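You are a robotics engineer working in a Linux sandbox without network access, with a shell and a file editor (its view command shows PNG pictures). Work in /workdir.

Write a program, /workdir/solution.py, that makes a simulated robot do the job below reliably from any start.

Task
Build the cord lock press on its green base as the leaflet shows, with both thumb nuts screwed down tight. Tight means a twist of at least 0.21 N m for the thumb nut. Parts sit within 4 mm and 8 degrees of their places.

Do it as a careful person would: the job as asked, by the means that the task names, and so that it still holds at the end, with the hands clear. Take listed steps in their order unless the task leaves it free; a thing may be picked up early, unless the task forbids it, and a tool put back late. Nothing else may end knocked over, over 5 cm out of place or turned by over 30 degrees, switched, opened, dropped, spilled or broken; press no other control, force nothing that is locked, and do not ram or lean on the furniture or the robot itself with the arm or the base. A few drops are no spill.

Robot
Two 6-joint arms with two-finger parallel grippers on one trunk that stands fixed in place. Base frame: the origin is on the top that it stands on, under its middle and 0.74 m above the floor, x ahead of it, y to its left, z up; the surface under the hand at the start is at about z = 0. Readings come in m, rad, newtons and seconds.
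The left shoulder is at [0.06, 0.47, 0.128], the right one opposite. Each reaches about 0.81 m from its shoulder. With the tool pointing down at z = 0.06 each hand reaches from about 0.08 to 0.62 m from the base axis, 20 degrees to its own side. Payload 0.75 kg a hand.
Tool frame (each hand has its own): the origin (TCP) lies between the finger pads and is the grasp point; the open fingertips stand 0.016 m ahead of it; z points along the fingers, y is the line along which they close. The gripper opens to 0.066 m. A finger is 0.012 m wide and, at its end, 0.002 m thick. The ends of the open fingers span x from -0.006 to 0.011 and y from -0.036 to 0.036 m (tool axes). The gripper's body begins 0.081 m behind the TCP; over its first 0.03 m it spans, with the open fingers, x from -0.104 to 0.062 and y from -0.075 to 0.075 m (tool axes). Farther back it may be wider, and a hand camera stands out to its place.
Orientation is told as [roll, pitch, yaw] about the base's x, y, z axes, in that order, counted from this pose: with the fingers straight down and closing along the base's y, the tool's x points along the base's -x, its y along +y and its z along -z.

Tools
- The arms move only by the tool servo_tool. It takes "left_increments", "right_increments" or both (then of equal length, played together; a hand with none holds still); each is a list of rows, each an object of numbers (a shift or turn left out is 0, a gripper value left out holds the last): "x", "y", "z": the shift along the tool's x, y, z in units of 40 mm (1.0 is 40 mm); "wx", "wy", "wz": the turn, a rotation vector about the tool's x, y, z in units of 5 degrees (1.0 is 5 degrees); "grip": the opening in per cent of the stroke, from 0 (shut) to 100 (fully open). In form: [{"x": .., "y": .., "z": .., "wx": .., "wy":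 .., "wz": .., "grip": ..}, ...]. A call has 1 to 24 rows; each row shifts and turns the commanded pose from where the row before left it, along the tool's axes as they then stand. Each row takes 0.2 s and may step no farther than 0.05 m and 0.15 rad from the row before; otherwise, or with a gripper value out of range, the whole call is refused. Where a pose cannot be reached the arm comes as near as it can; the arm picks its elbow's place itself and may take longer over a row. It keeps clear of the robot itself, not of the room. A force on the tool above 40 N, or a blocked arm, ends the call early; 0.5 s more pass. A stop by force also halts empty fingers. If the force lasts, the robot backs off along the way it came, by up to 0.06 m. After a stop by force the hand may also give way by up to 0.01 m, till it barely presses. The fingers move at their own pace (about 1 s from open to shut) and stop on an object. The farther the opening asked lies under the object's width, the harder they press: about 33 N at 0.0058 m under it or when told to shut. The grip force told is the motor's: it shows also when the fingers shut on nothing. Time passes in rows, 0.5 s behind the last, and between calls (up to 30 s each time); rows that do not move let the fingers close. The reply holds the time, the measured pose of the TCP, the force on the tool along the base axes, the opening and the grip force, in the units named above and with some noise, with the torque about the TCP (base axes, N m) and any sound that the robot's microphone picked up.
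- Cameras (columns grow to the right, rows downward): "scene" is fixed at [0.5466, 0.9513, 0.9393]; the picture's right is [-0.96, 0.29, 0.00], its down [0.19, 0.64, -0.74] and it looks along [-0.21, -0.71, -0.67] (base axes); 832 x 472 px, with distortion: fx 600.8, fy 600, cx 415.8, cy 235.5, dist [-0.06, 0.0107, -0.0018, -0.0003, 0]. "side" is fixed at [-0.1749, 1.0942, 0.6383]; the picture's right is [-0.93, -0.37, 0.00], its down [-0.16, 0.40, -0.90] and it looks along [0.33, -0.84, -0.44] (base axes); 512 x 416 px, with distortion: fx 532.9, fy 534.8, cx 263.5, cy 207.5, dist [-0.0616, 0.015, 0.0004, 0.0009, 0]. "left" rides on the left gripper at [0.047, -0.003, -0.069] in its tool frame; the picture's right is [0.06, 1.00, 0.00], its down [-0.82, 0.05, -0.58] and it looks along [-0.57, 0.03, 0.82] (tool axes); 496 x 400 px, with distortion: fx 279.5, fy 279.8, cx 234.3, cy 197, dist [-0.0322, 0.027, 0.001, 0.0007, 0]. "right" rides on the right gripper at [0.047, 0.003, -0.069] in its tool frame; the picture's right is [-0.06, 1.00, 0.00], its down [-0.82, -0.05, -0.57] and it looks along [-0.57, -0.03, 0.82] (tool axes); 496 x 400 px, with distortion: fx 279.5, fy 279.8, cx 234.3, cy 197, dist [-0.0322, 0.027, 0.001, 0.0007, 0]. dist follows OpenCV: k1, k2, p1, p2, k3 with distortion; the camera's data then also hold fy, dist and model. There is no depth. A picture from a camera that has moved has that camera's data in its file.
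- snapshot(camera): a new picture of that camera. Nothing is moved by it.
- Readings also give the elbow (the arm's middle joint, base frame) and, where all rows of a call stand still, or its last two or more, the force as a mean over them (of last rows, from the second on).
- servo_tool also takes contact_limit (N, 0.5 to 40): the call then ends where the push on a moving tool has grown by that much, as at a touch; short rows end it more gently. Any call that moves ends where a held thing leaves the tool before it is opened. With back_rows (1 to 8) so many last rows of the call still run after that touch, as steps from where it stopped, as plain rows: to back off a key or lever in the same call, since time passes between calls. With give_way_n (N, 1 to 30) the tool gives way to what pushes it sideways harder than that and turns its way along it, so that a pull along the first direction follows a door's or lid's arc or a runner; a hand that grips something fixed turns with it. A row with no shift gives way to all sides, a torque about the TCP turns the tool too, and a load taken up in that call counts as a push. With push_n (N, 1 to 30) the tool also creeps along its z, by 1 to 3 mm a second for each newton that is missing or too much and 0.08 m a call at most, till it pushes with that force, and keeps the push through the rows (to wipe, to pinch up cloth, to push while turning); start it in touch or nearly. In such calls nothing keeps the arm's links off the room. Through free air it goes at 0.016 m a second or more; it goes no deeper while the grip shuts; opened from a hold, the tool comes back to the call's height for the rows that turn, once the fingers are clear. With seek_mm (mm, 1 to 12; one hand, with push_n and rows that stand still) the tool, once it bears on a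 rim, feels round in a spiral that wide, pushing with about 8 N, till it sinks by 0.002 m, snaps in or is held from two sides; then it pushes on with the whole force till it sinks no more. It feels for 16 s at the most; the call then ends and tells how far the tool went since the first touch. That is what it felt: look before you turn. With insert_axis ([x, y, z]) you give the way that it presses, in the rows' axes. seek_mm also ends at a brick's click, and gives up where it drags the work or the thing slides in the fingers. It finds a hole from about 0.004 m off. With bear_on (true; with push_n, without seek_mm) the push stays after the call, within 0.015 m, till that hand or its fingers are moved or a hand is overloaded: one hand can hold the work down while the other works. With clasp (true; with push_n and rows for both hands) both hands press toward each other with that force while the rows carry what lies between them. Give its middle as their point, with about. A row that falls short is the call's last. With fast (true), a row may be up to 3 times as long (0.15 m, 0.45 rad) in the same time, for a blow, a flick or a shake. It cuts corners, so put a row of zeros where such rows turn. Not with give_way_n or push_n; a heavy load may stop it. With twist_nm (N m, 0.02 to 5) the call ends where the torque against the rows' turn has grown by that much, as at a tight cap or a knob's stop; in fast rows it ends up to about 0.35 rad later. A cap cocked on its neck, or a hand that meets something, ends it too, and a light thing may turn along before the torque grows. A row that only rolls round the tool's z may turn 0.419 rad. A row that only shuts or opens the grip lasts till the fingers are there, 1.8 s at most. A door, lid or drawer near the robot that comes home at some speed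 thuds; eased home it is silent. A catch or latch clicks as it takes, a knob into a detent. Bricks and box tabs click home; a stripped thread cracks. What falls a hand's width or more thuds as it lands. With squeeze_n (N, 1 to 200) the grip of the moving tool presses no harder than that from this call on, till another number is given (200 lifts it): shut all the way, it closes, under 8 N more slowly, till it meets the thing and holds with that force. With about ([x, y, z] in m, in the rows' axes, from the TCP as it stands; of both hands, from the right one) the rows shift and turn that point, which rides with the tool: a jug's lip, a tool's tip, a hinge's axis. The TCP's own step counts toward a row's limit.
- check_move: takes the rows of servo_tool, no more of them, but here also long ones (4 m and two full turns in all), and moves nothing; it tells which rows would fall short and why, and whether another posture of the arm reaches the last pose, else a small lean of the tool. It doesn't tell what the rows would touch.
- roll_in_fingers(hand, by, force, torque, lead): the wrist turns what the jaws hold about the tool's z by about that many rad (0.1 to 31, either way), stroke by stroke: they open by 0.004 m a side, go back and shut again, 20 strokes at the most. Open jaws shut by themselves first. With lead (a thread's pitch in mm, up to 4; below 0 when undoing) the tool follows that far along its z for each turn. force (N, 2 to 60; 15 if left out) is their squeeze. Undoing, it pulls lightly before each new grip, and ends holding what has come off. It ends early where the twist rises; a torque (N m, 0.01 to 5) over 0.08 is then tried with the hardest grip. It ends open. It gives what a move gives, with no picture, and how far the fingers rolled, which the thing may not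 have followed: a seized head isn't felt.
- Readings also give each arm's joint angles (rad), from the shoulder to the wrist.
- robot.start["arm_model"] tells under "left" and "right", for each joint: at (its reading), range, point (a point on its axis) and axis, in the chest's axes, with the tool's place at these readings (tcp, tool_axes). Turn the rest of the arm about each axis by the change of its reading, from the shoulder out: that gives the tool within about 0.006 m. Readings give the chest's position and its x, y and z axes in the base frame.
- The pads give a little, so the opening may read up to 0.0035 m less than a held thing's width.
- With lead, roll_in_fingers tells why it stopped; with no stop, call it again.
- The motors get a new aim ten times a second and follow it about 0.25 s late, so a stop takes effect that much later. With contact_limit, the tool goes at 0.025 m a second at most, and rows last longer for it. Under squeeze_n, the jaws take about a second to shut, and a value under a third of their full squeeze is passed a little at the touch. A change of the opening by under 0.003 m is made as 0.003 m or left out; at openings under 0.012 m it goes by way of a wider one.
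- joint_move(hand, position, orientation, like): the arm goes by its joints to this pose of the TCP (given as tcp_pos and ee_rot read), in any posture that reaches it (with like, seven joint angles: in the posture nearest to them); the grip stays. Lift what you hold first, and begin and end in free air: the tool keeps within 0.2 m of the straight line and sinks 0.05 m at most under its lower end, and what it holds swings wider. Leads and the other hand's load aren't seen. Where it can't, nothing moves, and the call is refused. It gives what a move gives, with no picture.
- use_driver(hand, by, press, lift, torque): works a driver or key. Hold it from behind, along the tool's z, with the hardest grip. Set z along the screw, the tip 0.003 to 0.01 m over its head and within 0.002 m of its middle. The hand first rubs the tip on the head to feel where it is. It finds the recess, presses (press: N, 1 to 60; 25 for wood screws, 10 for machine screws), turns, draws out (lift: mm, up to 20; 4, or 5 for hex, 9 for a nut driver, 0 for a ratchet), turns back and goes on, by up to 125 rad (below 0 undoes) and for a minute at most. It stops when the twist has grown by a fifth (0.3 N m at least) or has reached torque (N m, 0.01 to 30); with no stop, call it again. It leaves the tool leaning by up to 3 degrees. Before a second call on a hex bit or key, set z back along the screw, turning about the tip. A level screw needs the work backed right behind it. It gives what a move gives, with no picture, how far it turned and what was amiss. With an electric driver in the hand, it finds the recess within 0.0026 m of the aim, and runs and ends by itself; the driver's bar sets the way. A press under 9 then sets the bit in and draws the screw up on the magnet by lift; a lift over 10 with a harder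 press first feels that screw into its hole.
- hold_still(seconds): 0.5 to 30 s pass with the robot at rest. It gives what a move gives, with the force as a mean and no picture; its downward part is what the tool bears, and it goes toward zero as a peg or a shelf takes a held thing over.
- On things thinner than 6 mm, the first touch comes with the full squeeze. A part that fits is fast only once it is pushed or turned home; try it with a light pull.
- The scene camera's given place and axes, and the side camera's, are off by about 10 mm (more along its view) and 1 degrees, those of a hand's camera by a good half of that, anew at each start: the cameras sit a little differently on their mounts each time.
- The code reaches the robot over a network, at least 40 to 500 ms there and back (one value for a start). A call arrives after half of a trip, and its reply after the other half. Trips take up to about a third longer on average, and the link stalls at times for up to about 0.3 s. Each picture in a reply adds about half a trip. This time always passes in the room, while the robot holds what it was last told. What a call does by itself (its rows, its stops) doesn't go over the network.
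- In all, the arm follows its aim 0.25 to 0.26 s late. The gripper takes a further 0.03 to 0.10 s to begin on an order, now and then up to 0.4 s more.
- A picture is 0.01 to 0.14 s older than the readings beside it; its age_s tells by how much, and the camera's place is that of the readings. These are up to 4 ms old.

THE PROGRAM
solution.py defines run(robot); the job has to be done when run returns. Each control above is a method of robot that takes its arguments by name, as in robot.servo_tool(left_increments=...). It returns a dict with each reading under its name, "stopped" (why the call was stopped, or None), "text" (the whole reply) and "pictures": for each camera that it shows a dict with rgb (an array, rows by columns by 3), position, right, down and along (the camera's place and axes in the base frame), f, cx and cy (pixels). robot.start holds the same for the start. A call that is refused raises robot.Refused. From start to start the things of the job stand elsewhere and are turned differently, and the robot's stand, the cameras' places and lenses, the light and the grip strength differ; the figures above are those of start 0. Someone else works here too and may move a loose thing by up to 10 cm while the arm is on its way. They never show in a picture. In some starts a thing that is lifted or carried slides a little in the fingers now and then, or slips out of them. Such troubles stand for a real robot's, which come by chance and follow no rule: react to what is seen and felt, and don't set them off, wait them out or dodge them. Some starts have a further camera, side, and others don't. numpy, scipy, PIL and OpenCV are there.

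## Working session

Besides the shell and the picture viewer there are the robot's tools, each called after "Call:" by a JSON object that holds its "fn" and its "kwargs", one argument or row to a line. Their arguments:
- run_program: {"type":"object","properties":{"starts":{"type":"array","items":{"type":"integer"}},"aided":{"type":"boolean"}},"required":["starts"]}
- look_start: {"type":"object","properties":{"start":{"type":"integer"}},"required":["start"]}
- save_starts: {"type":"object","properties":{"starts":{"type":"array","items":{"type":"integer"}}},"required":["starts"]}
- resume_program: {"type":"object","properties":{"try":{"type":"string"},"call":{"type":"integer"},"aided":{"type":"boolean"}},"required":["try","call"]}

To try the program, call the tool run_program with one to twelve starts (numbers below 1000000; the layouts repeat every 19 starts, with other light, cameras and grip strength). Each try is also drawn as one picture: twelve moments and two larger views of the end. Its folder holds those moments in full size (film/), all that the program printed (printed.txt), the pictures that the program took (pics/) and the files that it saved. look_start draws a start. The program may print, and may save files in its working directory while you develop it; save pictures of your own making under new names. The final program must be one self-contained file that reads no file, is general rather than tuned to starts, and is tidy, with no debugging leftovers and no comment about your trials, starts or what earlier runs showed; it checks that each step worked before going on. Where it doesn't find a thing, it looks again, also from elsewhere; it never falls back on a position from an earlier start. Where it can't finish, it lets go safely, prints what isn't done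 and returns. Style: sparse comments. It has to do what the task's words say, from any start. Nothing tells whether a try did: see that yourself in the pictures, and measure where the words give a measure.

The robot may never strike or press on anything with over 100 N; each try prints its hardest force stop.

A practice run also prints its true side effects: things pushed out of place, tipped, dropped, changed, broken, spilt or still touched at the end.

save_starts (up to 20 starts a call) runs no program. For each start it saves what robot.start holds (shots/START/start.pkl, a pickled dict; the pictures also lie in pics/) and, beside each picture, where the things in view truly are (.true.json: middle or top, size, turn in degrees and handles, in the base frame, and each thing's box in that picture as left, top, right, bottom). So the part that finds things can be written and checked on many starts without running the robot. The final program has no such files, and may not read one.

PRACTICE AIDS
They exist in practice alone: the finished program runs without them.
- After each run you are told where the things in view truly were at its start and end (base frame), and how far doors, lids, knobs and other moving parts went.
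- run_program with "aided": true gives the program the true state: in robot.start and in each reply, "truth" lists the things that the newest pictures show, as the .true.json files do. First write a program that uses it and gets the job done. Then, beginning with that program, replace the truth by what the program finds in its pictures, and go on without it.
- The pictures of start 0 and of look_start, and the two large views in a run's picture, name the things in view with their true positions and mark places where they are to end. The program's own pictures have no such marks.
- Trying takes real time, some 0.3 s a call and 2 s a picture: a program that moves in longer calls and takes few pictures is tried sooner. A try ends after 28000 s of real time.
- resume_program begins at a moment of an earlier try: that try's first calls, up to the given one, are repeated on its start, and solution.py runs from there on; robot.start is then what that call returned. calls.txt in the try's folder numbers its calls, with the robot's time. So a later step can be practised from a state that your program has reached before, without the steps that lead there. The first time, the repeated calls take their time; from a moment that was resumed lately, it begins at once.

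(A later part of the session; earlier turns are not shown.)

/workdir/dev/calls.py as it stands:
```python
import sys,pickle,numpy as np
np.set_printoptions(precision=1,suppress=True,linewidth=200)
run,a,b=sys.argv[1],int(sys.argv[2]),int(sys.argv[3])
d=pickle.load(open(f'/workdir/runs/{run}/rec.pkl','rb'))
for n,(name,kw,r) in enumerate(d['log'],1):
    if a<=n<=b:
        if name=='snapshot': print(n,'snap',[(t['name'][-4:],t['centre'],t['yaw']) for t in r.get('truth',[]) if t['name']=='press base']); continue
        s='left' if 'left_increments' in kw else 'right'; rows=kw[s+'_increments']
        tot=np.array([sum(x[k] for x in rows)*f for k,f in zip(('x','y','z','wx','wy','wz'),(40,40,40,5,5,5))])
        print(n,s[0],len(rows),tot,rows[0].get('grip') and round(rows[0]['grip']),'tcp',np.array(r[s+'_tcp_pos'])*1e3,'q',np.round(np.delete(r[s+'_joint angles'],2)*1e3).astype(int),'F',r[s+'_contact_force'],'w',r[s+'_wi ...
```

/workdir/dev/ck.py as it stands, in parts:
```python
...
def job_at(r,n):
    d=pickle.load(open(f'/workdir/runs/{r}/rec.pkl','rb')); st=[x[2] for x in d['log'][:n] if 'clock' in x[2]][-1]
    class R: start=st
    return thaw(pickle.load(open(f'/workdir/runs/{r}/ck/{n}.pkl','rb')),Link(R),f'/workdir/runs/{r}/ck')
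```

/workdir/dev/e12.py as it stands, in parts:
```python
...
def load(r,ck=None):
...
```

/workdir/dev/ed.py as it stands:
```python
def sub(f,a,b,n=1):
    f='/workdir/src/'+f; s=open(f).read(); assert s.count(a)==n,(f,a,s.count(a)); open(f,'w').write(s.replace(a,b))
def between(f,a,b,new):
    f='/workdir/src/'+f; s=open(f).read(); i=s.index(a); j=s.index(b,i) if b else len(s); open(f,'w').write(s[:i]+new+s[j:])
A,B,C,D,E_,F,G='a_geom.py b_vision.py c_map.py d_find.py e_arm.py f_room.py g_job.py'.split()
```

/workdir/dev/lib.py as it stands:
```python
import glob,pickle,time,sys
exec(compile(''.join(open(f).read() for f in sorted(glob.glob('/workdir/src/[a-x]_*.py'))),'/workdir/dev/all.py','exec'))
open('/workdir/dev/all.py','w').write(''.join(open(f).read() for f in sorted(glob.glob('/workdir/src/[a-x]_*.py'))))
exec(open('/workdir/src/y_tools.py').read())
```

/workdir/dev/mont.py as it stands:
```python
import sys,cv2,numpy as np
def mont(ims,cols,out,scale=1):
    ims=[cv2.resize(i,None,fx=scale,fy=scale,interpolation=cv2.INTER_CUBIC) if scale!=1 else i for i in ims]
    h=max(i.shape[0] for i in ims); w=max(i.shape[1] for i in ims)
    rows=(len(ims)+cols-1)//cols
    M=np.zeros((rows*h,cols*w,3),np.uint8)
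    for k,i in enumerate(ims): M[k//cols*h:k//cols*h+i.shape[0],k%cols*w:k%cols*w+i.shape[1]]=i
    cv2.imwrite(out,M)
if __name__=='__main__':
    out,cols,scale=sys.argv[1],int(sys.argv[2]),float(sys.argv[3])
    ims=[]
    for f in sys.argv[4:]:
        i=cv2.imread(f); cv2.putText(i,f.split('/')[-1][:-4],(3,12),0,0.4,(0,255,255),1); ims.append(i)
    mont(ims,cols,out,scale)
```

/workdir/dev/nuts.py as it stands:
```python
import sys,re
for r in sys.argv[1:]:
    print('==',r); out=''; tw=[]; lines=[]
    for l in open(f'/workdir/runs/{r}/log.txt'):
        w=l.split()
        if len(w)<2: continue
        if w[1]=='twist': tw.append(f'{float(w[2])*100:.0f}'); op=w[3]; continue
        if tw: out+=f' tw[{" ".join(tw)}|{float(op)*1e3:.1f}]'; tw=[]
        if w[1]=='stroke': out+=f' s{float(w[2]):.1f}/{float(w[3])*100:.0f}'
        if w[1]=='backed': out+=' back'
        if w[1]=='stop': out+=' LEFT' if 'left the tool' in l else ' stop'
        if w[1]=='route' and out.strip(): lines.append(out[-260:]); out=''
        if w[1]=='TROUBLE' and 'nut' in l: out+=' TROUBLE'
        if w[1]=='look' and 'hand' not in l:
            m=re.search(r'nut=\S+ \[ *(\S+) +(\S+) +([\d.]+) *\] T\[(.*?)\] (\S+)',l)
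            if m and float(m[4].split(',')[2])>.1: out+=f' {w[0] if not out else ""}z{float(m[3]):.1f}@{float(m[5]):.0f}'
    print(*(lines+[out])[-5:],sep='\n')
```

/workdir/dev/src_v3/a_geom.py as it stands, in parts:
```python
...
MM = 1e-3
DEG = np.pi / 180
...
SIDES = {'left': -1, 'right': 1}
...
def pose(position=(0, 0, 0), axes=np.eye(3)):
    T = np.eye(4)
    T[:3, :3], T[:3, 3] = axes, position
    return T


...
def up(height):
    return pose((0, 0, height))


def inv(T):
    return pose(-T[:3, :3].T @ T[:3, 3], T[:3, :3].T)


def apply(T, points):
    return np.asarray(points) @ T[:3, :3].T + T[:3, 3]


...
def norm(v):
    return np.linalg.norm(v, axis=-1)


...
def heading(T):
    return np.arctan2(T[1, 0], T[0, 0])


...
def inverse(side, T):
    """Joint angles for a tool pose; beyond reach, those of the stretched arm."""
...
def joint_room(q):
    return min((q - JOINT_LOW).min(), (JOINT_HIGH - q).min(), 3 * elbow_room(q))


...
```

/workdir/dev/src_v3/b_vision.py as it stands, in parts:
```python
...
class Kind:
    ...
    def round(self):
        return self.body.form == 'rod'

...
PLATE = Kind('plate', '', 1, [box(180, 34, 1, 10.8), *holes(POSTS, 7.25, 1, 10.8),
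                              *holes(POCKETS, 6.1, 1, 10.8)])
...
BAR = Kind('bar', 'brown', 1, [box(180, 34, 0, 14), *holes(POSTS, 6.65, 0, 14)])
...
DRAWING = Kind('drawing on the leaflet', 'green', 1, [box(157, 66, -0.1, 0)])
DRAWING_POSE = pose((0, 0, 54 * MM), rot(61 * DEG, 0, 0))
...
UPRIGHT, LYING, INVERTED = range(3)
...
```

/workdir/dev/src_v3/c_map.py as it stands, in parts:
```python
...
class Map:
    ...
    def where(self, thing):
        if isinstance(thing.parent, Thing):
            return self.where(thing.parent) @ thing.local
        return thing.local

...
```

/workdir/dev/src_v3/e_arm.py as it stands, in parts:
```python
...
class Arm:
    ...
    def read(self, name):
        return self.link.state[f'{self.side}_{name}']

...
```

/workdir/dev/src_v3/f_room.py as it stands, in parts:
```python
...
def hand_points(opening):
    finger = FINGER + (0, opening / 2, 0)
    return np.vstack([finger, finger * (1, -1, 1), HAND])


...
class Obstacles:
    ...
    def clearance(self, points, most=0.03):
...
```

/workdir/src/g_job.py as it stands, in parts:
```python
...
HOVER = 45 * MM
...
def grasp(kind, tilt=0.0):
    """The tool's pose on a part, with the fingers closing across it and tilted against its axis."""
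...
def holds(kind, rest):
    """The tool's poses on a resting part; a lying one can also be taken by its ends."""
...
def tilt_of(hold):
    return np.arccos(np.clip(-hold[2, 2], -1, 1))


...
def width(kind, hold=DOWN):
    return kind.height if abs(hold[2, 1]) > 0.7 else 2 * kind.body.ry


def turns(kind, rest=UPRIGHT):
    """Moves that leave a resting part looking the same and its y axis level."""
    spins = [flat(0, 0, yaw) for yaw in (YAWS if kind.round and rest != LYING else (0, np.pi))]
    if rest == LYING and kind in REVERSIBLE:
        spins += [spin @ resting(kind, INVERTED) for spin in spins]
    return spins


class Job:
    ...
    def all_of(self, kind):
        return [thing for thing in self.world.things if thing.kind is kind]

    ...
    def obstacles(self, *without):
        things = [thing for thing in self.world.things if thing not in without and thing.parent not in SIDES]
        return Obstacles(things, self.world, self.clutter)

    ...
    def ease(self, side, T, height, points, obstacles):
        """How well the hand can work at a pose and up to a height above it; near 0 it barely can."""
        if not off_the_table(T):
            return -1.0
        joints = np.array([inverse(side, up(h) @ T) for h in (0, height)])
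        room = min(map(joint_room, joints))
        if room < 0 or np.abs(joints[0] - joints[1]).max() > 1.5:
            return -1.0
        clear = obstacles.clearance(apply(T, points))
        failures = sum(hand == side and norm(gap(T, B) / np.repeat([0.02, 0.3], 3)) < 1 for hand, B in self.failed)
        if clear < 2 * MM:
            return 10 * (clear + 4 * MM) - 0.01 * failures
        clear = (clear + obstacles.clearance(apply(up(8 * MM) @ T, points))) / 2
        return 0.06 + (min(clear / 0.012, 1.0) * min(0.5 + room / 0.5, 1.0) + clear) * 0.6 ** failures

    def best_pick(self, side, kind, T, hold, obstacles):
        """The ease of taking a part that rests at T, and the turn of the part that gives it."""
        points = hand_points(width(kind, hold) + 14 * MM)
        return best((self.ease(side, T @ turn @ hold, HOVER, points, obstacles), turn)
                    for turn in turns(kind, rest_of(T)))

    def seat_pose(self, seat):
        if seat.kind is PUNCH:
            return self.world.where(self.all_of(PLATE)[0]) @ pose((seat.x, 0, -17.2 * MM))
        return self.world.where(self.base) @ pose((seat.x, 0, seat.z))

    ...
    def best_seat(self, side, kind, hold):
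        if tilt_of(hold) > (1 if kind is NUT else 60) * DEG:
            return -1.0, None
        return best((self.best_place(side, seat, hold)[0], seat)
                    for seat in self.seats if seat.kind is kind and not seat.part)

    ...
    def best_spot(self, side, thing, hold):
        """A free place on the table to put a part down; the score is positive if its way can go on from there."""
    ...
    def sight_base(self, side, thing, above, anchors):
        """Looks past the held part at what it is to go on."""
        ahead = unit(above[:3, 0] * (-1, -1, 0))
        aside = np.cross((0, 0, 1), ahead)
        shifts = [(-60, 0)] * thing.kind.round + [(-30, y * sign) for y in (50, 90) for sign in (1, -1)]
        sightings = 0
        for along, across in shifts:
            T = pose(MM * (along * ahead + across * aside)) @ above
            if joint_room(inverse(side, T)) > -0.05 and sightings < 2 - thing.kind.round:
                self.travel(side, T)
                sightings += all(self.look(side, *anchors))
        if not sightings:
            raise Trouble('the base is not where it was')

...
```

```bash
cd /workdir; t(){ grep -B$3 "^\[$2\] TROUBLE" runs/023_start$1/log.txt | grep -v "  at \|route\|trim" | cut -c1-230; echo; }; t 40 98 10; t 44 120 10; t 40 487 3; t 40 597 6; t 41 44 2; t 43 76 2; t 47 45 2; t 44 742 3; t 46 236 3;  grep -h "SEATED collar" runs/023*/log.txt | awk '{printf "%s ", $NF}'
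```

```text
[79] pick left nest [0.41 0.1 ] 0 10 0.0258
[84] look nest=True [412.66  97.15  -0.22] T[0.418, 0.097, 0.013] -100.0 0 missing: []
[89] look nest=True [412.93  96.83  -0.29] T[0.418, 0.097, 0.013] -100.0 0 missing: ['spring', 'collar']
[95] gripped 0.0246 33.0
[98] look nest=True hand [ 3.51  0.56 30.76] axis [ -8.82   0.39 -56.61] missing: []
[98] place -0.036 0.5926 -2.8798 0.003
[98] TROUBLE the base is not where it was

[108] CHECKPOINT t=173 real=450 mem=252
[108] pick left nest [0.35 0.18] 0 10 0.0258
[111] look nest=True [352.47 184.7   -0.14] T[0.353, 0.183, 0.013] 84.0 0 missing: []
[116] look nest=True [352.94 184.63  -0.15] T[0.353, 0.183, 0.013] 84.0 0 missing: []
[117] gripped 0.0247 33.3
[120] look nest=True hand [ 5.03  0.31 29.63] axis [ -8.92  -0.35 -56.6 ] missing: []
[120] place -0.036 0.5361 -3.1416 0.003
[120] TROUBLE the base is not where it was

[483] look punch=True hand [-1.06 -0.08 43.6 ] axis [  0.71   0.42 -57.29] missing: []
[487] look punch=False [305.79 -70.87  70.32] T[0.33, -0.002, 0.089] -32.0 0 base=True [316.77 -36.58   0.32] -107.7 T[0.319, -0.037, 0.067] -108.0 0 missing: ['punch', 'drawing on the leaflet']
[487] SEATED punch [0. 0. 0. 0. 0. 0.] 0.14
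[487] TROUBLE the punch does not sit in its place

[593] look punch=True hand [ 6.74  0.4  47.08] axis [ -7.54  -0.45 -56.8 ] missing: ['punch']
[597] look punch=True [326.15  -1.87  69.71] T[0.33, -0.002, 0.089] -33.0 0 base=True [315.29 -35.9    0.49] -107.6 T[0.319, -0.037, 0.067] -108.0 0 missing: ['collar']
[597] SEATED punch [-0.15 -0.25 -0.78  1.77 -1.55  0.  ] 0.87
[597] CHECKPOINT t=888 real=1440 mem=278
[597] TROUBLE no hand can bring a bar to its place

[44] look nest=False [187.42 -13.33   0.05] T[0.184, -0.087, 0.013] 135.0 0 missing: ['nest']
[44] TROUBLE the nest is not where it was

[76] look nest=False [465.88 200.2    0.31] T[0.415, 0.225, 0.013] 145.0 0 missing: ['nest']
[76] TROUBLE the nest is not where it was

[45] look nest=False [416.07  35.32  -0.22] T[0.383, 0.087, 0.013] 63.0 0 missing: ['nest', 'punch']
[45] TROUBLE the nest is not where it was

[740] pick right nut [ 0.2  -0.19] 0 0 0.0272
[742] look nut=False [ 199.92 -192.05    0.27] T[0.181, -0.244, 0.007] -23.0 0 missing: ['nut']
[742] TROUBLE the nut is not where it was

[229] look collar=True hand [ 9.21  0.32 23.52] axis [-29.27  -0.04 -49.25] missing: []
[233] look collar=False [332.3  -88.63  22.34] T[0.335, -0.09, 0.032] 72.0 0 base=True [329.6  -16.68   0.34] -87.9 T[0.332, -0.018, 0.067] -88.0 0 missing: ['collar', 'bar', 'nut', 'plate']
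[233] SEATED collar [0. 0. 0. 0. 0. 0.] 0.42
[236] TROUBLE the collar does not sit in its place

0.79 0.85 0.76 0.65 0.86 0.86 0.88 0.83 0.82 0.72 0.81 0.64 0.88 0.42 0.87 0.81 
```

```bash
cd /workdir; awk '/^\[45[0-9]\]|^\[4[6-9][0-9]\]|^\[5[0-5][0-9]\]/' runs/023_start40/log.txt | grep -v "route\|missing: \['dr\|^\[[0-9]*\] look missing" | cut -c1-200 | head -60; ls runs/023_start40/ov | awk '$1>"0455" && $1<"0490"'
```

```text
[450] look plate=True hand [ 0.88  0.1  20.11] axis [ -0.98   0.22 -57.29] missing: []
[454] look plate=True [316.25 -36.81  87.45] 72.1 T[0.319, -0.037, 0.092] -108.0 0 base=True [316.   -36.81   0.32] -108.0 T[0.319, -0.037, 0.067] -108.0 0 missing: []
[454] SEATED plate [ 0.08 -0.24  0.13 -0.56 -6.75  0.48] 0.79
[455] CHECKPOINT t=669 real=1104 mem=249
[455] pick right punch [ 0.43 -0.06] 0 0 0.0178
[457] look punch=True [431.44 -63.66   0.14] T[0.435, -0.064, 0.019] 133.0 0 missing: []
[459]   trim n=0 [1.02 1.05 2.38]
[462] look punch=True [431.42 -63.82   0.14] T[0.435, -0.064, 0.019] 133.0 0 missing: ['nest']
[462]   trim n=0 [ 0.74 -0.52  5.62]
[463] gripped 0.0168 32.8
[466] look punch=True hand [-1.12  0.02 43.92] axis [  0.53   0.32 -57.29] missing: []
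[466] place 0.036 0.6398 -1.0472 0.007
[469] look base=True [316.44 -36.79   0.31] -107.9 T[0.319, -0.037, 0.067] -108.0 0 plate=True [316.29 -36.66  87.22] 72.0 T[0.319, -0.037, 0.092] -108.0 0 missing: ['collar']
[472]   trim n=1 [ 0.46 -1.85  2.96]
[477]   trim n=4 [0.54 0.51 3.25]
[478]   at [1.46 1.57 2.26] F [6.8, 10.3, 1.4] lag [  0.57 -15.84   4.05   2.84  -1.92  -5.42]
[479]   at [-0.14  0.03 -4.81] F [6.7, 12.7, 1.1] lag [  0.91 -16.34  -6.97   1.25   8.12  -3.72]
[480]   at [-0.25 -0.17  0.25] F [5.0, 8.6, 0.1] lag [  0.92 -20.21   0.76   1.25  -0.57  -3.71]
[481]   at [0.24 0.79 1.59] F [6.1, 10.7, 1.3] lag [  0.82 -25.26  15.13   1.25 -10.33  -3.67]
[482]   at [-0.25  0.14 -1.48] F [7.3, 12.5, 1.5] lag [  0.66 -28.95  16.8    1.21 -11.85  -3.59]
[483] look punch=True hand [-1.06 -0.08 43.6 ] axis [  0.71   0.42 -57.29] missing: []
[487] look punch=False [305.79 -70.87  70.32] T[0.33, -0.002, 0.089] -32.0 0 base=True [316.77 -36.58   0.32] -107.7 T[0.319, -0.037, 0.067] -108.0 0 missing: ['punch', 'drawing on the leaflet']
[487] SEATED punch [0. 0. 0. 0. 0. 0.] 0.14
[487] TROUBLE the punch does not sit in its place
[532] base [np.float64(0.83), np.float64(0.82), np.float64(0.41)]
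[532] review punch 0.1587 -107.4126
[532] review empty punch 0.1417 -91.0554
[532] review empty punch 0.1474 -88.0709
[532] review empty punch 0.9553 53.6239
[532] survey 17 clutter 1487
[532] CHECKPOINT t=776 real=1253 mem=277
[532] pick right punch [ 0.29 -0.28] 0 0 0.0178
[534] look punch=True [ 291.52 -279.98   -0.08] T[0.295, -0.28, 0.019] 64.0 0 missing: []
[536]   trim n=0 [ 0.81 -0.02  6.17]
[539] look punch=True [ 291.48 -279.45   -0.08] T[0.295, -0.28, 0.019] 64.0 0 missing: []
[539]   trim n=0 [0.72 0.11 6.58]
[540] gripped 0.0168 33.0
[543] look punch=True hand [ 0.01  0.43 46.01] axis [  0.88  -0.44 -57.29] missing: []
[543] place 0.0 0.7072 -0.5236 0.003
[546] look base=True [317.46 -35.68   0.44] -107.8 T[0.319, -0.037, 0.067] -108.0 0 plate=True [317.34 -35.01  87.23] 72.2 T[0.32, -0.036, 0.092] -108.0 0 missing: ['punch', 'punch']
[550]   trim n=2 [0.38 1.4  5.6 ]
[551] look punch=True hand [ 0.37  0.44 46.11] axis [  0.    -0.58 -57.29] base=True [318.53 -34.98   0.47] -107.2 T[0.319, -0.037, 0.067] -108.0 0 plate=True [318.03 -34.1   87.26] 72.6 T[0.32, -0.03
[551]   trim n=0 [0.35 1.73 4.97]
[552]   at [ 0.46 -0.04 -0.56] F [6.1, 10.0, 0.8] lag [  7.95 -19.06   2.42  -1.57   2.82  -3.06]
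[554]   at [-0.36 -0.64 -0.77] F [-3.8, -8.3, -2.5] lag [  9.17   2.4    2.07  -0.94 -11.57  -2.42]
[555]   at [0.39 0.69 0.77] F [-0.5, -1.3, 3.9] lag [  9.09   1.31  10.59  -0.81 -16.94  -2.02]
[556]   at [0.51 0.42 0.34] F [-0.2, -1.7, 3.5] lag [  8.91   1.37  14.37   0.83 -18.08  -2.06]
[557]   at [ 0.05  0.51 -1.43] F [-0.9, -2.4, 1.4] lag [ 7.52  1.27  8.53  2.19 -8.99  5.89]
[558]   at [-0.36  0.32  0.97] F [0.7, 0.1, 1.3] lag [ 1.99  0.94  7.17  0.01 -0.91  6.2 ]
[559] look punch=True hand [-0.    0.48 46.23] axis [  0.71  -0.54 -57.29] missing: ['punch']
0457.jpg
0462.jpg
0466.jpg
0469.jpg
0473.jpg
0483.jpg
0487.jpg
```

```bash
cd /workdir; for d in runs/02[0-3]_*; do grep -B1 "SEATED plate" $d/log.txt | head -1 | python -c "
import sys,re
l=sys.stdin.read(); m=re.findall(r'\] (-?[\d.]+) T',l)
print('$d'[-2:], round((float(m[0])-float(m[1]))/180)%2 if len(m)>1 else '?', end='; ')"; done; echo; grep "^\[[0-9]*\] place\|SEATED p" runs/023_start4[1-3]/log.txt | grep -B1 "SEATED p" | cut -c1-100 | head -30; diff dev/src_v2/g_job.py src/g_job.py | grep -n "seat_pose\|turn" | head -20
```

```text
19 0; 20 0; 22 0; 23 ?; 24 0; 25 0; 26 0; 27 0; 28 1; 29 0; 30 0; 31 0; 32 0; 33 0; 34 0; 35 0; 36 0; 37 0; 38 0; 39 1; 40 1; 41 0; 42 0; 43 0; 44 0; 45 1; 46 1; 47 0; 
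runs/023_start41/log.txt:[399] place 0.0 1.0414 0.0 0
runs/023_start41/log.txt:[454] SEATED plate [-0.28  0.28 -0.43 -1.53 -7.44 -3.24] 0.82
runs/023_start41/log.txt:[468] place 0.036 0.8009 -3.1416 0.003
runs/023_start41/log.txt:[489] SEATED punch [-0.39  0.62 -0.24 -4.55 -3.91  0.  ] 0.83
runs/023_start41/log.txt:[500] place -0.036 0.796 0.0 0.003
runs/023_start41/log.txt:[520] SEATED punch [ 0.19 -0.49  0.71  4.58  0.19  0.  ] 0.9
runs/023_start41/log.txt:[538] place 0.0 0.6293 0.0 0.003
runs/023_start41/log.txt:[559] SEATED punch [-0.36 -0.47  0.47  4.01 -4.45 -0.  ] 1.0
--
runs/023_start42/log.txt:[326] place 0.0 1.09 0.0 0
runs/023_start42/log.txt:[349] SEATED plate [-0.06  0.38 -0.54 -2.39 -7.85 -0.74] 0.86
runs/023_start42/log.txt:[366] place 0.036 0.7187 -3.1416 0.003
runs/023_start42/log.txt:[389] SEATED punch [-0.6  -0.83  0.13  5.85 -6.97  0.  ] 0.88
runs/023_start42/log.txt:[401] place -0.036 0.7635 0.2618 0.007
runs/023_start42/log.txt:[421] SEATED punch [ 0.14  0.42  0.94 -5.56  0.16 -0.  ] 0.87
runs/023_start42/log.txt:[434] place 0.0 0.6671 -0.5236 0.007
runs/023_start42/log.txt:[461] SEATED punch [ 0.07  0.24  0.77 -1.88 -3.3   0.  ] 0.85
--
runs/023_start43/log.txt:[391] place 0.0 1.09 0.0 0
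runs/023_start43/log.txt:[414] SEATED plate [ 0.01  0.24 -0.52 -2.73 -7.33  3.66] 0.84
runs/023_start43/log.txt:[426] place 0.036 0.7493 -3.1416 0.003
runs/023_start43/log.txt:[448] SEATED punch [-0.47 -0.21  0.23  1.66 -6.52 -0.  ] 0.96
runs/023_start43/log.txt:[463] place -0.036 1.0074 0.0 0.003
runs/023_start43/log.txt:[482] SEATED punch [ 0.46 -0.56 -1.14  7.92  6.23 -0.  ] 0.89
runs/023_start43/log.txt:[568] place 0.0 0.7096 -0.5236 0.007
runs/023_start43/log.txt:[597] SEATED punch [ 0.75  0.31 -2.02 -1.23 16.88  0.  ] 1.0
9:>     return T[2, 2] < -0.5 and apply(T, HAND)[:, 2].min() > 4 * MM
17:>         if any(off_the_table(up(-3 * MM) @ resting(kind, rest) @ turn @ tilted) for turn in turns(kind, rest)):
18:>             return tilted
19:>     return hold
48:<         return left()
51:>                 return
73:>                 return
105:<             return up(height) @ spot[0] @ inv(self.in_hand(thing))
107:>             return up(height) @ spot[0] @ for_release(kind, inv(self.in_hand(thing)))
111:<                 return self.lower(side, at(seat.z - 2 * MM), 4 * MM) < 4.5 * MM
114:<                 return False
117:<             return self.tool(side)[2, 3] - at(end)[2, 3] < 4 * MM
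120:>             return self.tool(side)[2, 3] - at(0)[2, 3]
128:>                     return foot() < min(end + 4.5 * MM, seat.entry - 2.5 * MM)
130:>                     return False
152:<             return self.screw(side, seat, NUT_NEAR)
155:>             return self.leave_nut(side)
159:<         debug('seated', thing, gap(pose((seat.x, 0, seat.z)) @ turn, thing.local))
164:>         debug('seated', thing, gap(pose((seat.x, 0, seat.z)) @ turn, thing.local), match and match.score)
228:<         return most
```

```bash
cd /workdir/dev; cat > _p.py <<'E'
from ed import *
sub(G,"""            return self.world.where(self.all_of(PLATE)[0]) @ pose((seat.x, 0, -17.2 * MM))
""","""            plate = self.all_of(PLATE)[0]
            return self.world.where(plate) @ pose((seat.x * np.sign(plate.local[0, 0]), 0, -17.2 * MM))
""")
sub(G,"""        shifts = [(-60, 0)] * thing.kind.round + [(-30, y * sign) for y in (50, 90) for sign in (1, -1)]
""","""        shifts = [(x, y * sign) for x, y in ((-30, 50), (-30, 90), (0, 60)) for sign in (1, -1)]
""")
sub(G,"""        for along, across in shifts:
""","""        for along, across in [(-60, 0)] * thing.kind.round + shifts + [(0, 0)]:
""")
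E
python _p.py; ls; grep -l thaw *.py
```

```text
__pycache__
_p.py
_r.py
all.py
ba0.py
build.sh
calls.py
ck.py
core0.py
dev.sh
drops.py
e1.py
e10.py
e11.py
e12.py
e13.py
e14.py
e15.py
e16.py
e17.py
e18.py
e19.py
e2.py
e20.py
e21.py
e22.py
e23.py
e24.py
e25.py
e26.py
e27.py
e28.py
e3.py
e4.py
e5.py
e6.py
e7.py
e8.py
e9.py
ed.py
final.sh
fing0.py
fing1.py
g0.png
g1.png
g2.png
hooks.py
lay.py
lay.txt
lib.py
lib0.py
mont.py
nuts.py
poses.pkl
rec.py
res.sh
slip.py
src_v1
src_v2
src_v3
sum.sh
surveys.txt
t1.py
t2.py
t3.py
t4.py
t5.py
v.png
v0.png
v2.png
v5.png
x1.py
x2.py
x3.py
x4.py
x5.py
x6.py
ck.py
e12.py
e27.py
hooks.py
```

```bash
cd /workdir/dev; cat ck.py; cat > e29.py <<'E'
from ck import *
job=load('023_start40',597)
kind=BAR; thing=job.all_of(BAR)[0]; print(thing.local[:3,3],heading(thing.local)/DEG, 'clutter near',[c for c in job.clutter if norm(c-thing.local[:2,3])<.1].__len__())
for side in SIDES:
    for hold in holds(kind,UPRIGHT):
        pl=job.best_seat(side,kind,hold)[0]; pk=job.best_pick(side,kind,thing.local,hold,job.obstacles(thing))[0]
        print(side,round(tilt_of(hold)/DEG),round(pk,2),round(pl,2), round(job.best_spot(side,thing,hold)[0],2) if pk>0 else '')
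E
OMP_NUM_THREADS=1 python e29.py; grep "^\[6[3-5][0-9]\]" ../runs/023_start40/log.txt | grep "survey\|pick\|spot\|place" | cut -c1-150
```

```text
from lib import *
exec(open('/workdir/dev/hooks.py').read().split('def truth_of')[0].replace("open('log.txt','w')","None"))
def job_at(r,n):
    d=pickle.load(open(f'/workdir/runs/{r}/rec.pkl','rb')); st=[x[2] for x in d['log'][:n] if 'clock' in x[2]][-1]
    class R: start=st
    return thaw(pickle.load(open(f'/workdir/runs/{r}/ck/{n}.pkl','rb')),Link(R),f'/workdir/runs/{r}/ck')
[643] survey 17 clutter 1454
[643] pick right bar [ 0.5  -0.05] 0 10 0.034
[655] spot [ 0.44 -0.07] 0Traceback (most recent call last):
  File "/workdir/dev/e29.py", line 2, in <module>
    job=load('023_start40',597)
        ^^^^
NameError: name 'load' is not defined. Did you mean: 'float'?
```

```bash
cd /workdir/dev; sed -i 's/job=load(/job=job_at(/' e29.py; OMP_NUM_THREADS=1 python e29.py; python mont.py /tmp/m.jpg 1 1 ../runs/023_start40/film/$(ls ../runs/023_start40/film | sed -n 6p); ls ../runs/023_start40/film
```

```text
[ 0.5  -0.05  0.  ] -91.12346023617 clutter near 18
left 10 -1.0 1.07 
left 0 -1.0 -1.0 
left 10 -1.0 1.05 
left 20 -1.0 1.07 
left 30 -1.0 1.07 
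right 10 -0.01 0.93 
right 0 -1.0 1.07 
right 10 -0.0 1.07 
right 20 -0.03 1.07 
right 30 -0.03 1.07 
00_0s.png
01_40s.png
02_127s.png
03_183s.png
04_273s.png
05_382s.png
06_590s.png
07_809s.png
08_998s.png
09_1175s.png
10_1449s.png
11_1629s.png
```

View /tmp/m.jpg

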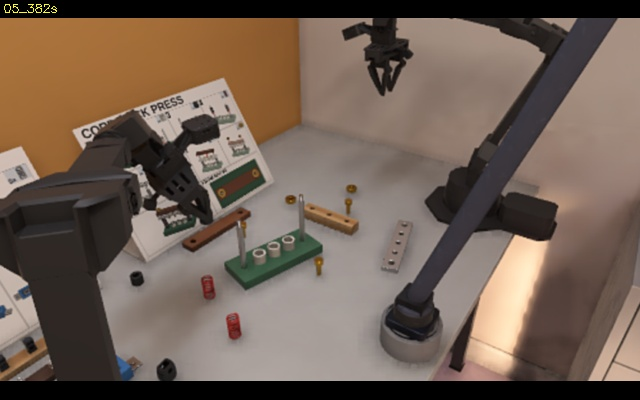

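```bash
cd /workdir/dev; cat > e29.py <<'E'
from ck import *
import copy
for run,n in (('023_start40',597),('023_start40',643)):
  job=job_at(run,n)
  kind=BAR; thing=job.all_of(BAR)[0]; print(thing.local[:3,3]*1e3,heading(thing.local)/DEG); D=job.all_of(DRAWING)[0].local@inv(DRAWING_POSE); print('leaflet foot',D[:3,3]*1e3,heading(D)/DEG)
  print(np.array([c for c in job.clutter if norm(c-thing.local[:2,3])<.09]).round(3).tolist())
  ob=job.obstacles(thing)
  for tilt in (-20,-10,0,10,20,30):
    hold=grasp(BAR,tilt*DEG)
    for turn in turns(BAR):
        T=thing.local@turn@hold; pts=apply(T,hand_points(width(BAR)+.014)); res=[]
        for b in ob.blocks:
            o=copy.copy(ob); o.blocks=b[None]; res.append(o.clearance(pts))
        i=np.argmin(res); o.blocks=ob.blocks[i][None]; j=np.argmin([o.clearance(p[None]) for p in pts])
        print(tilt,round(heading(T)/DEG),'room',[round(min(joint_room(inverse(s,up(h)@T)) for h in (0,HOVER)),2) for s in SIDES],'clear %.1f'%(res[i]*1e3),ob.blocks[i].round(3),hand_points(width(BAR)+.014)[j]*1e3)
E
OMP_NUM_THREADS=1 python e29.py; grep -n "DRAWING" ../src/a_geom.py ../src/b_vision.py | head
```

```text
[498.94 -47.22   0.15] -91.12346023617
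leaflet foot [ 545.6  -185.67   -0.61] -89.11880048282988
[[0.546, -0.012], [0.546, -0.006], [0.552, -0.018], [0.552, -0.012], [0.552, -0.006], [0.552, 0.0], [0.552, 0.006], [0.552, 0.012], [0.552, 0.018], [0.558, -0.018], [0.558, -0.012], [0.558, -0.006], [0.558, 0.0], [0.558, 0.006], [0.558, 0.012], [0.558, 0.018]]
-20 89 room [np.float64(-0.22), np.float64(0.25)] clear -6.5 [ 0.66  0.17 -1.55  0.47  0.1   0.    0.1 ] [-16.2  75.  -81. ]
-20 -91 room [np.float64(-0.22), np.float64(-0.22)] clear -10.3 [ 0.66  0.17 -1.55  0.47  0.1   0.    0.1 ] [-27. -75. -81.]
-10 89 room [np.float64(-0.22), np.float64(0.1)] clear -4.9 [ 0.66  0.17 -1.55  0.47  0.1   0.    0.1 ] [-27.  75. -81.]
-10 -91 room [np.float64(-0.22), np.float64(-0.22)] clear -4.9 [ 0.66  0.17 -1.55  0.47  0.1   0.    0.1 ] [-27. -75. -81.]
0 89 room [np.float64(-0.22), np.float64(-0.22)] clear -4.3 [ 0.62  0.17 -1.55  0.47  0.1   0.    0.02] [10. 30.  8.]
0 -91 room [np.float64(-0.22), np.float64(-0.22)] clear -4.2 [ 0.62  0.17 -1.55  0.47  0.1   0.    0.02] [ -5. -30.   8.]
10 89 room [np.float64(-0.22), np.float64(-0.22)] clear -4.9 [ 0.65  0.17 -1.55  0.47  0.1   0.    0.08] [ 31.  60. -60.]
10 -91 room [np.float64(-0.22), np.float64(0.04)] clear -4.2 [ 0.66  0.17 -1.55  0.47  0.1   0.    0.1 ] [ 27. -75. -81.]
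20 89 room [np.float64(-0.22), np.float64(-0.22)] clear -10.2 [ 0.66  0.17 -1.55  0.47  0.1   0.    0.1 ] [ 27.  75. -81.]
20 -91 room [np.float64(-0.22), np.float64(0.24)] clear -6.7 [ 0.66  0.17 -1.55  0.47  0.1   0.    0.1 ] [ 16.2 -75.  -81. ]
30 89 room [np.float64(-0.22), np.float64(-0.22)] clear -10.6 [ 0.66  0.17 -1.55  0.47  0.1   0.    0.1 ] [ 27.  75. -81.]
30 -91 room [np.float64(-0.22), np.float64(0.3)] clear -6.5 [ 0.66  0.17 -1.55  0.47  0.1   0.    0.1 ] [  5.4 -75.  -81. ]
[496.26 -48.89   0.46] -91.51261844696941
leaflet foot [ 546.55 -185.3    -1.07] -89.26223786604841
[[0.546, -0.012], [0.552, -0.018], [0.552, -0.012], [0.552, -0.006], [0.552, 0.0], [0.552, 0.006], [0.552, 0.012], [0.558, -0.018], [0.558, -0.012], [0.558, -0.006], [0.558, 0.0], [0.558, 0.006], [0.558, 0.012]]
-20 88 room [np.float64(-0.22), np.float64(0.27)] clear -2.8 [ 0.66  0.17 -1.56  0.47  0.1   0.    0.1 ] [ -5.4  75.  -81. ]
-20 -92 room [np.float64(-0.22), np.float64(-0.22)] clear -6.6 [ 0.66  0.17 -1.56  0.47  0.1   0.    0.1 ] [-27. -75. -81.]
-10 88 room [np.float64(-0.22), np.float64(0.15)] clear -2.7 [ 0.66  0.17 -1.56  0.47  0.1   0.    0.1 ] [-16.2  75.  -81. ]
-10 -92 room [np.float64(-0.22), np.float64(-0.22)] clear -4.6 [ 0.66  0.17 -1.56  0.47  0.1   0.    0.1 ] [-27. -75. -81.]
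0 88 room [np.float64(-0.22), np.float64(-0.22)] clear -0.4 [ 0.62  0.17 -1.56  0.47  0.1   0.    0.02] [10. 30.  8.]
0 -92 room [np.float64(-0.22), np.float64(-0.22)] clear -0.2 [ 0.62  0.17 -1.56  0.47  0.1   0.    0.02] [ -5. -30.   8.]
10 88 room [np.float64(-0.22), np.float64(-0.22)] clear -3.9 [ 0.66  0.17 -1.56  0.47  0.1   0.    0.1 ] [ 27.  75. -81.]
10 -92 room [np.float64(-0.22), np.float64(0.11)] clear -2.7 [ 0.66  0.17 -1.56  0.47  0.1   0.    0.1 ] [ 27. -75. -81.]
20 88 room [np.float64(-0.22), np.float64(-0.22)] clear -6.4 [ 0.66  0.17 -1.56  0.47  0.1   0.    0.1 ] [ 27.  75. -81.]
20 -92 room [np.float64(-0.22), np.float64(0.26)] clear -2.9 [ 0.66  0.17 -1.56  0.47  0.1   0.    0.1 ] [  5.4 -75.  -81. ]
30 88 room [np.float64(-0.22), np.float64(-0.22)] clear -7.2 [ 0.66  0.17 -1.56  0.47  0.1   0.    0.1 ] [ 27.  75. -95.]
30 -92 room [np.float64(-0.22), np.float64(0.3)] clear -2.7 [ 0.66  0.17 -1.56  0.47  0.1   0.    0.1 ] [ -5.4 -75.  -81. ]
../src/b_vision.py:66:DRAWING = Kind('drawing on the leaflet', 'green', 1, [box(157, 66, -0.1, 0)])
../src/b_vision.py:67:DRAWING_POSE = pose((0, 0, 54 * MM), rot(61 * DEG, 0, 0))
```

```bash
cd /workdir; python dev/calls.py 023_start40 644 657 | cut -c1-200; grep "^\[6[45][0-9]\]" runs/023_start40/log.txt | cut -c1-170 | tail -12; python dev/mont.py /tmp/m.jpg 2 0.8 runs/023_start40/ov/06[45]*.jpg; ls runs/023_start40/ov/06[45]*.jpg; grep "palm bar" dev/lay.txt | cut -c1-60 | tr '\n' ';'
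```

```text
644 r 14 [-351.8  -44.5  241.5   -3.6  -10.3  -33.1] 73 tcp [502.2 -50.7  67.7] q [ 716  984  520  129 1501 -824] F [-11.0, -9.2, -1.6] w 0.048 
645 snap [('base', [0.319, -0.037, 0.067], -108.0)]
646 r 3 [ 1.5  3.3  8.4 -0.  -0.3 -0.3] None tcp [500.4 -51.2  44.9] q [ 717  991  581  134 1450 -838] F [12.5, 10.9, -1.2] w 0.048 
647 r 2 [-1.3  2.1  8.6  0.4 -0.7 -0.4] None tcp [498.2 -48.   37.7] q [ 721  969  653  145 1386 -852] F [13.2, 11.0, -0.7] w 0.048 
648 r 2 [ 4.7  1.1 18.  -0.7  0.7  0.2] None tcp [498.2 -47.5  35.2] q [ 721  969  661  143 1372 -853] F [-2.0, -2.9, 1.1] w 0.048 
649 r 3 [ 3.6 -0.7 12.5  0.1  0.4  0.2] None tcp [499.4 -47.   25. ] q [ 723  972  688  140 1335 -853] F [1.5, 0.4, 2.4] w 0.048 
650 snap [('base', [0.319, -0.037, 0.067], -108.0)]
651 r 1 [-2.7 -0.8 -1.6 -0.2 -0.3 -0.1] None tcp [498.6 -46.5  21.8] q [ 723  986  674  143 1347 -853] F [-11.6, -9.3, -1.2] w 0.048 
652 r 1 [0. 0. 0. 0. 0. 0.] 0.0 tcp [498.7 -45.7  21.7] q [ 723  991  661  145 1353 -853] F [-3.6, -3.3, 0.8] w 0.0331 
653 r 5 [ -7.2  -2.1 -32.6   0.9  -0.5   0.2] None tcp [498.  -47.3  37.9] q [ 723  988  613  136 1417 -843] F [-1.7, -1.4, -3.6] w 0.0331 
654 r 6 [ -8.3   0.  -27.5   0.1  -0.9  -0.1] None tcp [500.7 -43.3  80.3] q [ 723  983  487  143 1511 -829] F [4.8, 3.1, 0.4] w 0.0331 
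655 snap [('base', [0.319, -0.037, 0.067], -108.0)]
656 r 5 [34.  52.3  7.9 -1.1  1.3 -0.9] None tcp [447.6 -74.5  56.2] q [ 745  689 1112  148 1220 -862] F [8.3, 8.1, -0.9] w 0.0331 
657 snap [('base', [0.319, -0.037, 0.067], -108.0)]
[643] CHECKPOINT t=956 real=1554 mem=295
[643] pick right bar [ 0.5  -0.05] 0 10 0.034
[643] route right 1 0.0
[645] look bar=True [495.29 -48.86   0.4 ] 88.6 T[0.5, -0.049, 0.007] -92.0 0 missing: []
[647]   trim n=0 [ 0.92 -1.6   5.98]
[650] look bar=True [495.18 -47.84   0.38] 88.6 T[0.5, -0.049, 0.007] -92.0 0 missing: []
[651]   trim n=1 [ 0.45 -0.43  3.06]
[652] gripped 0.0331 32.8
[655] look bar=True hand [ 4.15  0.14 19.8 ] axis [-10.14   0.2  -56.39] missing: []
[655] spot [ 0.44 -0.07] 0
[655] route right 1 0.0
[657] look bar=True hand [ 4.26  0.14 19.81] axis [-10.13   0.21 -56.39] missing: []
runs/023_start40/ov/0645.jpg
runs/023_start40/ov/0650.jpg
runs/023_start40/ov/0655.jpg
runs/023_start40/ov/0657.jpg
   palm bar [0.414, 0.059, 0.007] [0.18, 0.034, 0.014] -87.0;   palm bar [0.447, -0.035, 0.007] [0.18, 0.034, 0.014] -91.;   palm bar [0.5, -0.049, 0.007] [0.18, 0.034, 0.014] -92.0 ;   palm bar [0.42, -0.053, 0.007] [0.18, 0.034, 0.014] -88.0;   palm bar [0.483, 0.079, 0.007] [0.18, 0.034, 0.014] -87.0;   palm bar [0.498, -0.179, 0.007] [0.18, 0.034, 0.014] -98.;   palm bar [0.445, -0.135, 0.007] [0.18, 0.034, 0.014] -100;   palm bar [0.447, -0.1, 0.007] [0.18, 0.034, 0.014] -93.0 ;   palm bar [0.459, -0.075, 0.007] [0.18, 0.034, 0.014] 80.0;   palm bar [0.441, -0.113, 0.007] [0.18, 0.034, 0.014] -77.;   palm bar [0.459, -0.034, 0.007] [0.18, 0.034, 0.014] -91.;   palm bar [0.472, -0.132, 0.007] [0.18, 0.034, 0.014] 74.0;   palm bar [0.483, 0.01, 0.007] [0.18, 0.034, 0.014] -86.0 ;   palm bar [0.459, -0.036, 0.007] [0.18, 0.034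, 0.014] -91.;   palm bar [0.451, -0.13, 0.007] [0.18, 0.034, 0.014] -93.0;   palm bar [0.497, -0.045, 0.007] [0.18, 0.034, 0.014] -89.;   palm bar [0.443, 0.038, 0.007] [0.18, 0.034, 0.014] -88.0;   palm bar [0.312, -0.372, 0.007] [0.18, 0.034, 0.014] 102.;   palm bar [0.404, -0.134, 0.007] [0.18, 0.034, 0.014] -78.;
```

View /tmp/m.jpg

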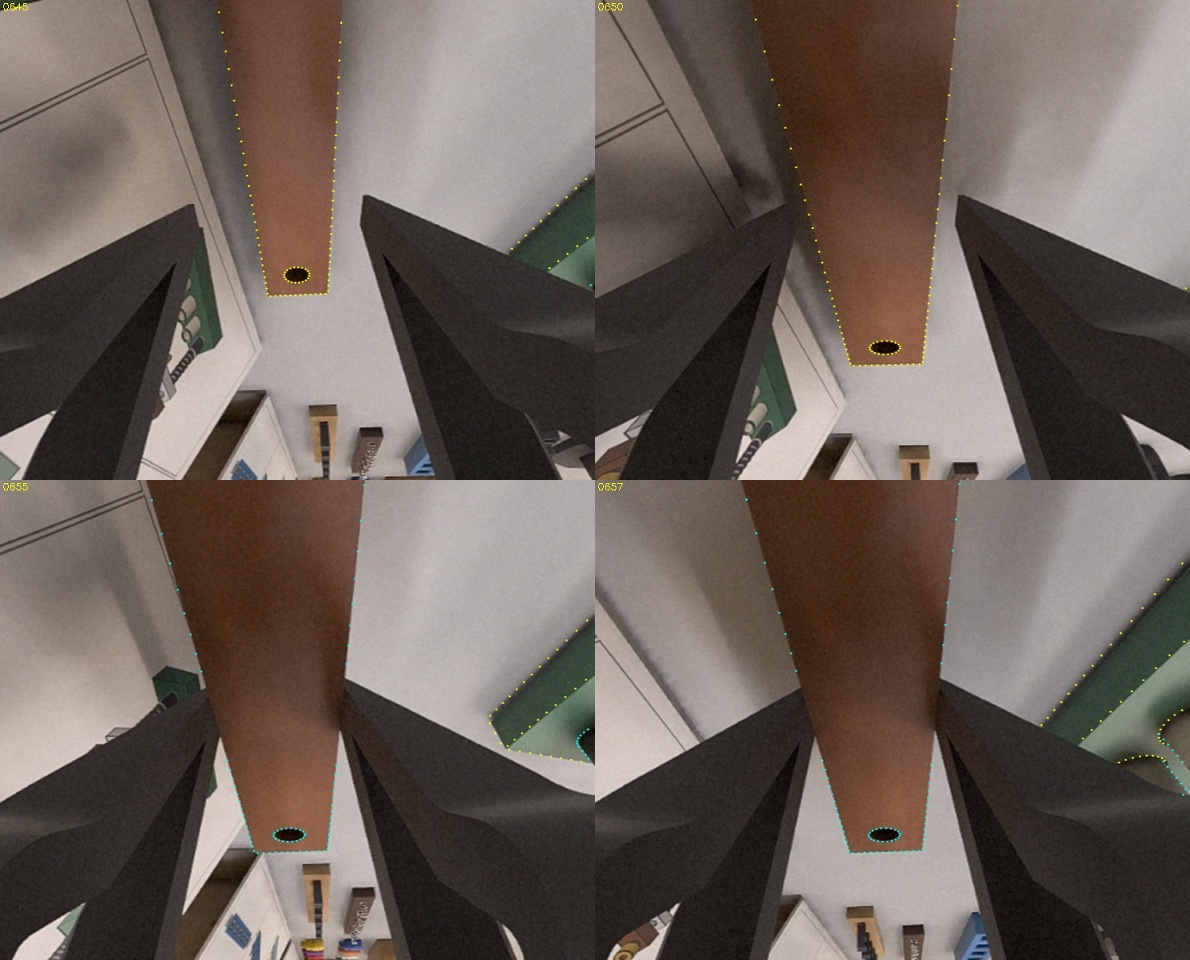

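```bash
cd /workdir/dev; cat > _p.py <<'E'
from ed import *
sub(G,"return 10 * (clear + 4 * MM) - 0.01 * failures","return 5 * (clear + 10 * MM) - 0.01 * failures")
E
python _p.py; cd ..; for x in "41 726" "43 502" "44 402" "46 375" "46 512"; do set -- $x; grep -B4 -A9 "^\[$2\] TROUBLE" runs/023_start$1/log.txt | grep "pick\|place\|FOUND\|survey\|spot" | cut -c1-210; echo; done; python dev/nuts.py 023_start4{0,1,2,3,4,5,6,7} | grep "tw\|==" | sed 's/.*\(z[0-9.]*@[-0-9]* tw.*\)/\1/' | tr '\n' ' ' | sed 's/==/\n/g'
```

```text
[399] place 0.0 1.09 0.0 0




 023_start40 z121.9@165 tw[28 32 38 35 38 34 40 40 41 43|26.5] z121.2@38 tw[12 26 40 42|25.7] z121.6@138 tw[38 31 29 21 16 6 22 35 51|25.7] 
 023_start41 z121.2@91 tw[21 28 22 29 31 29 29 28 31 31 34 32 34 33 40 41|26.9] z121.7@-139 tw[32 26 24 16 17 28 28 34 36 37 39 40 44|25.8] z121.4@47 tw[40 39 44|26.0] 
 023_start42 z122.3@18 tw[23 16 13 14 31 52|26.1] z122.0@81 tw[23 20 14 9 18 30 45|25.7] z122.2@18 tw[23 18 12 9 29 52|26.1] 
 023_start43 z121.1@-144 tw[24 19 17 6 7 25 37 38 37 39 42|26.0] z121.7@-121 tw[37 45|26.0] z121.2@-156 tw[39 40 37 33 30 24 23 18 4 16 23 34 38 40|26.0] 
 023_start44 z121.6@-144 tw[13 6 26 30 34 32 34 33 36 37 39 40 43|26.0] z120.4@-39 tw[13 5 20 35 47|26.0] z121.8@-170 tw[40 39 43|26.0] 
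 023_start45 z121.5@-149 tw[14 6 30 31 34 32 31 35 34 35 39 38 37 38 39 42|25.9] z120.6@-70 tw[17 14 15 32 42|26.2] z121.5@176 tw[8 23 43|26.2] 
 023_start46 z121.6@135 tw[31 24 21 19 15 10 27 30 31 28 37 36 40 37 41 48|25.8] z121.0@155 tw[32 42|25.8] z121.8@111 tw[4 24 36 47|25.8] 
 023_start47 z121.7@-81 tw[40 40 34 32 25 22 18 10 23 48|25.9] z120.6@-179 tw[10 17 32 30 32 33 37 36 34 37 39 42|25.7] z121.8@-84 tw[46|26.7] 
```

```bash
cd /workdir; for x in "41 726" "43 502" "44 402" "46 375" "46 512"; do set -- $x; awk -v n=$2 '{k=substr($1,2)+0} k>=n-16 && k<n+75' runs/023_start$1/log.txt | grep "\] pick\|\] place\|FOUND\|survey\|spot\|TROUBLE" | cut -c1-190 | head -9; echo; done
```

```text
[717] pick right nut [ 0.41 -0.28] 0 0 0.0272
[726] TROUBLE the right arm stopped in row 5 (right hand): the held thing left the tool; the commanded pose is now the measured one
[783] FOUND nut 0.92 0.0 [ 410.3  -278.08    7.  ] rest 0 [-0.  0.  1.] ([0.419, -0.274, 0.007], -157.0, 0)
[783] survey 17 clutter 1255
[783] pick right nut [ 0.41 -0.28] 0 0 0.0272
[795] place -0.072 1.2017 0.0 0

[502] TROUBLE the right arm stopped in row 5 (right hand): the held thing left the tool; the commanded pose is now the measured one
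[557] FOUND punch 0.93 0.0 [432.05  -1.    19.06] rest 0 [0. 0. 1.] ([0.426, 0.0, 0.019], 0.0, 0)
[557] survey 17 clutter 1488
[557] pick left punch [ 0.43 -0.  ] 0 10 0.0178
[568] place 0.0 0.7096 -0.5236 0.007

[399] place 0.0 1.09 0.0 0
[402] TROUBLE the right arm stopped in row 14 (right hand): the held thing left the tool; the commanded pose is now the measured one
[447] FOUND plate 0.9 0 [271.11   0.81   5.36] rest 0 [-0.  0.  1.] ([0.271, 0.002, 0.006], 102.0, 0)
[447] survey 17 clutter 1349
[447] pick left plate [0.27 0.  ] 0 30 0.034
[459] spot [0.21 0.03] 0
[472] pick right plate [0.22 0.03] 0 0 0.034

[364] pick right plate [ 0.23 -0.02] 0 0 0.034
[375] TROUBLE the right arm stopped in row 5 (right hand): the held thing left the tool; the commanded pose is now the measured one
[423] FOUND plate 0.88 0 [225.88 -21.85   5.28] rest 0 [ 0. -0.  1.] ([0.228, -0.022, 0.006], -88.0, 0)
[423] survey 17 clutter 1346
[423] pick left plate [ 0.23 -0.02] 0 10 0.034
[436] place 0.0 1.09 3.1416 0

[503] pick right punch [ 0.38 -0.23] 0 0 0.0178
[512] TROUBLE the right arm stopped in row 5 (right hand): the held thing left the tool; the commanded pose is now the measured one
[569] FOUND punch 0.94 0.0 [ 376.55 -232.79   19.01] rest 0 [-0.  0.  1.] ([0.379, -0.233, 0.019], -78.0, 0)
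[569] survey 17 clutter 1254
[569] pick right punch [0.15 0.  ] 0 0 0.0178
[584] place 0.0 0.7751 -2.618 0.003
```

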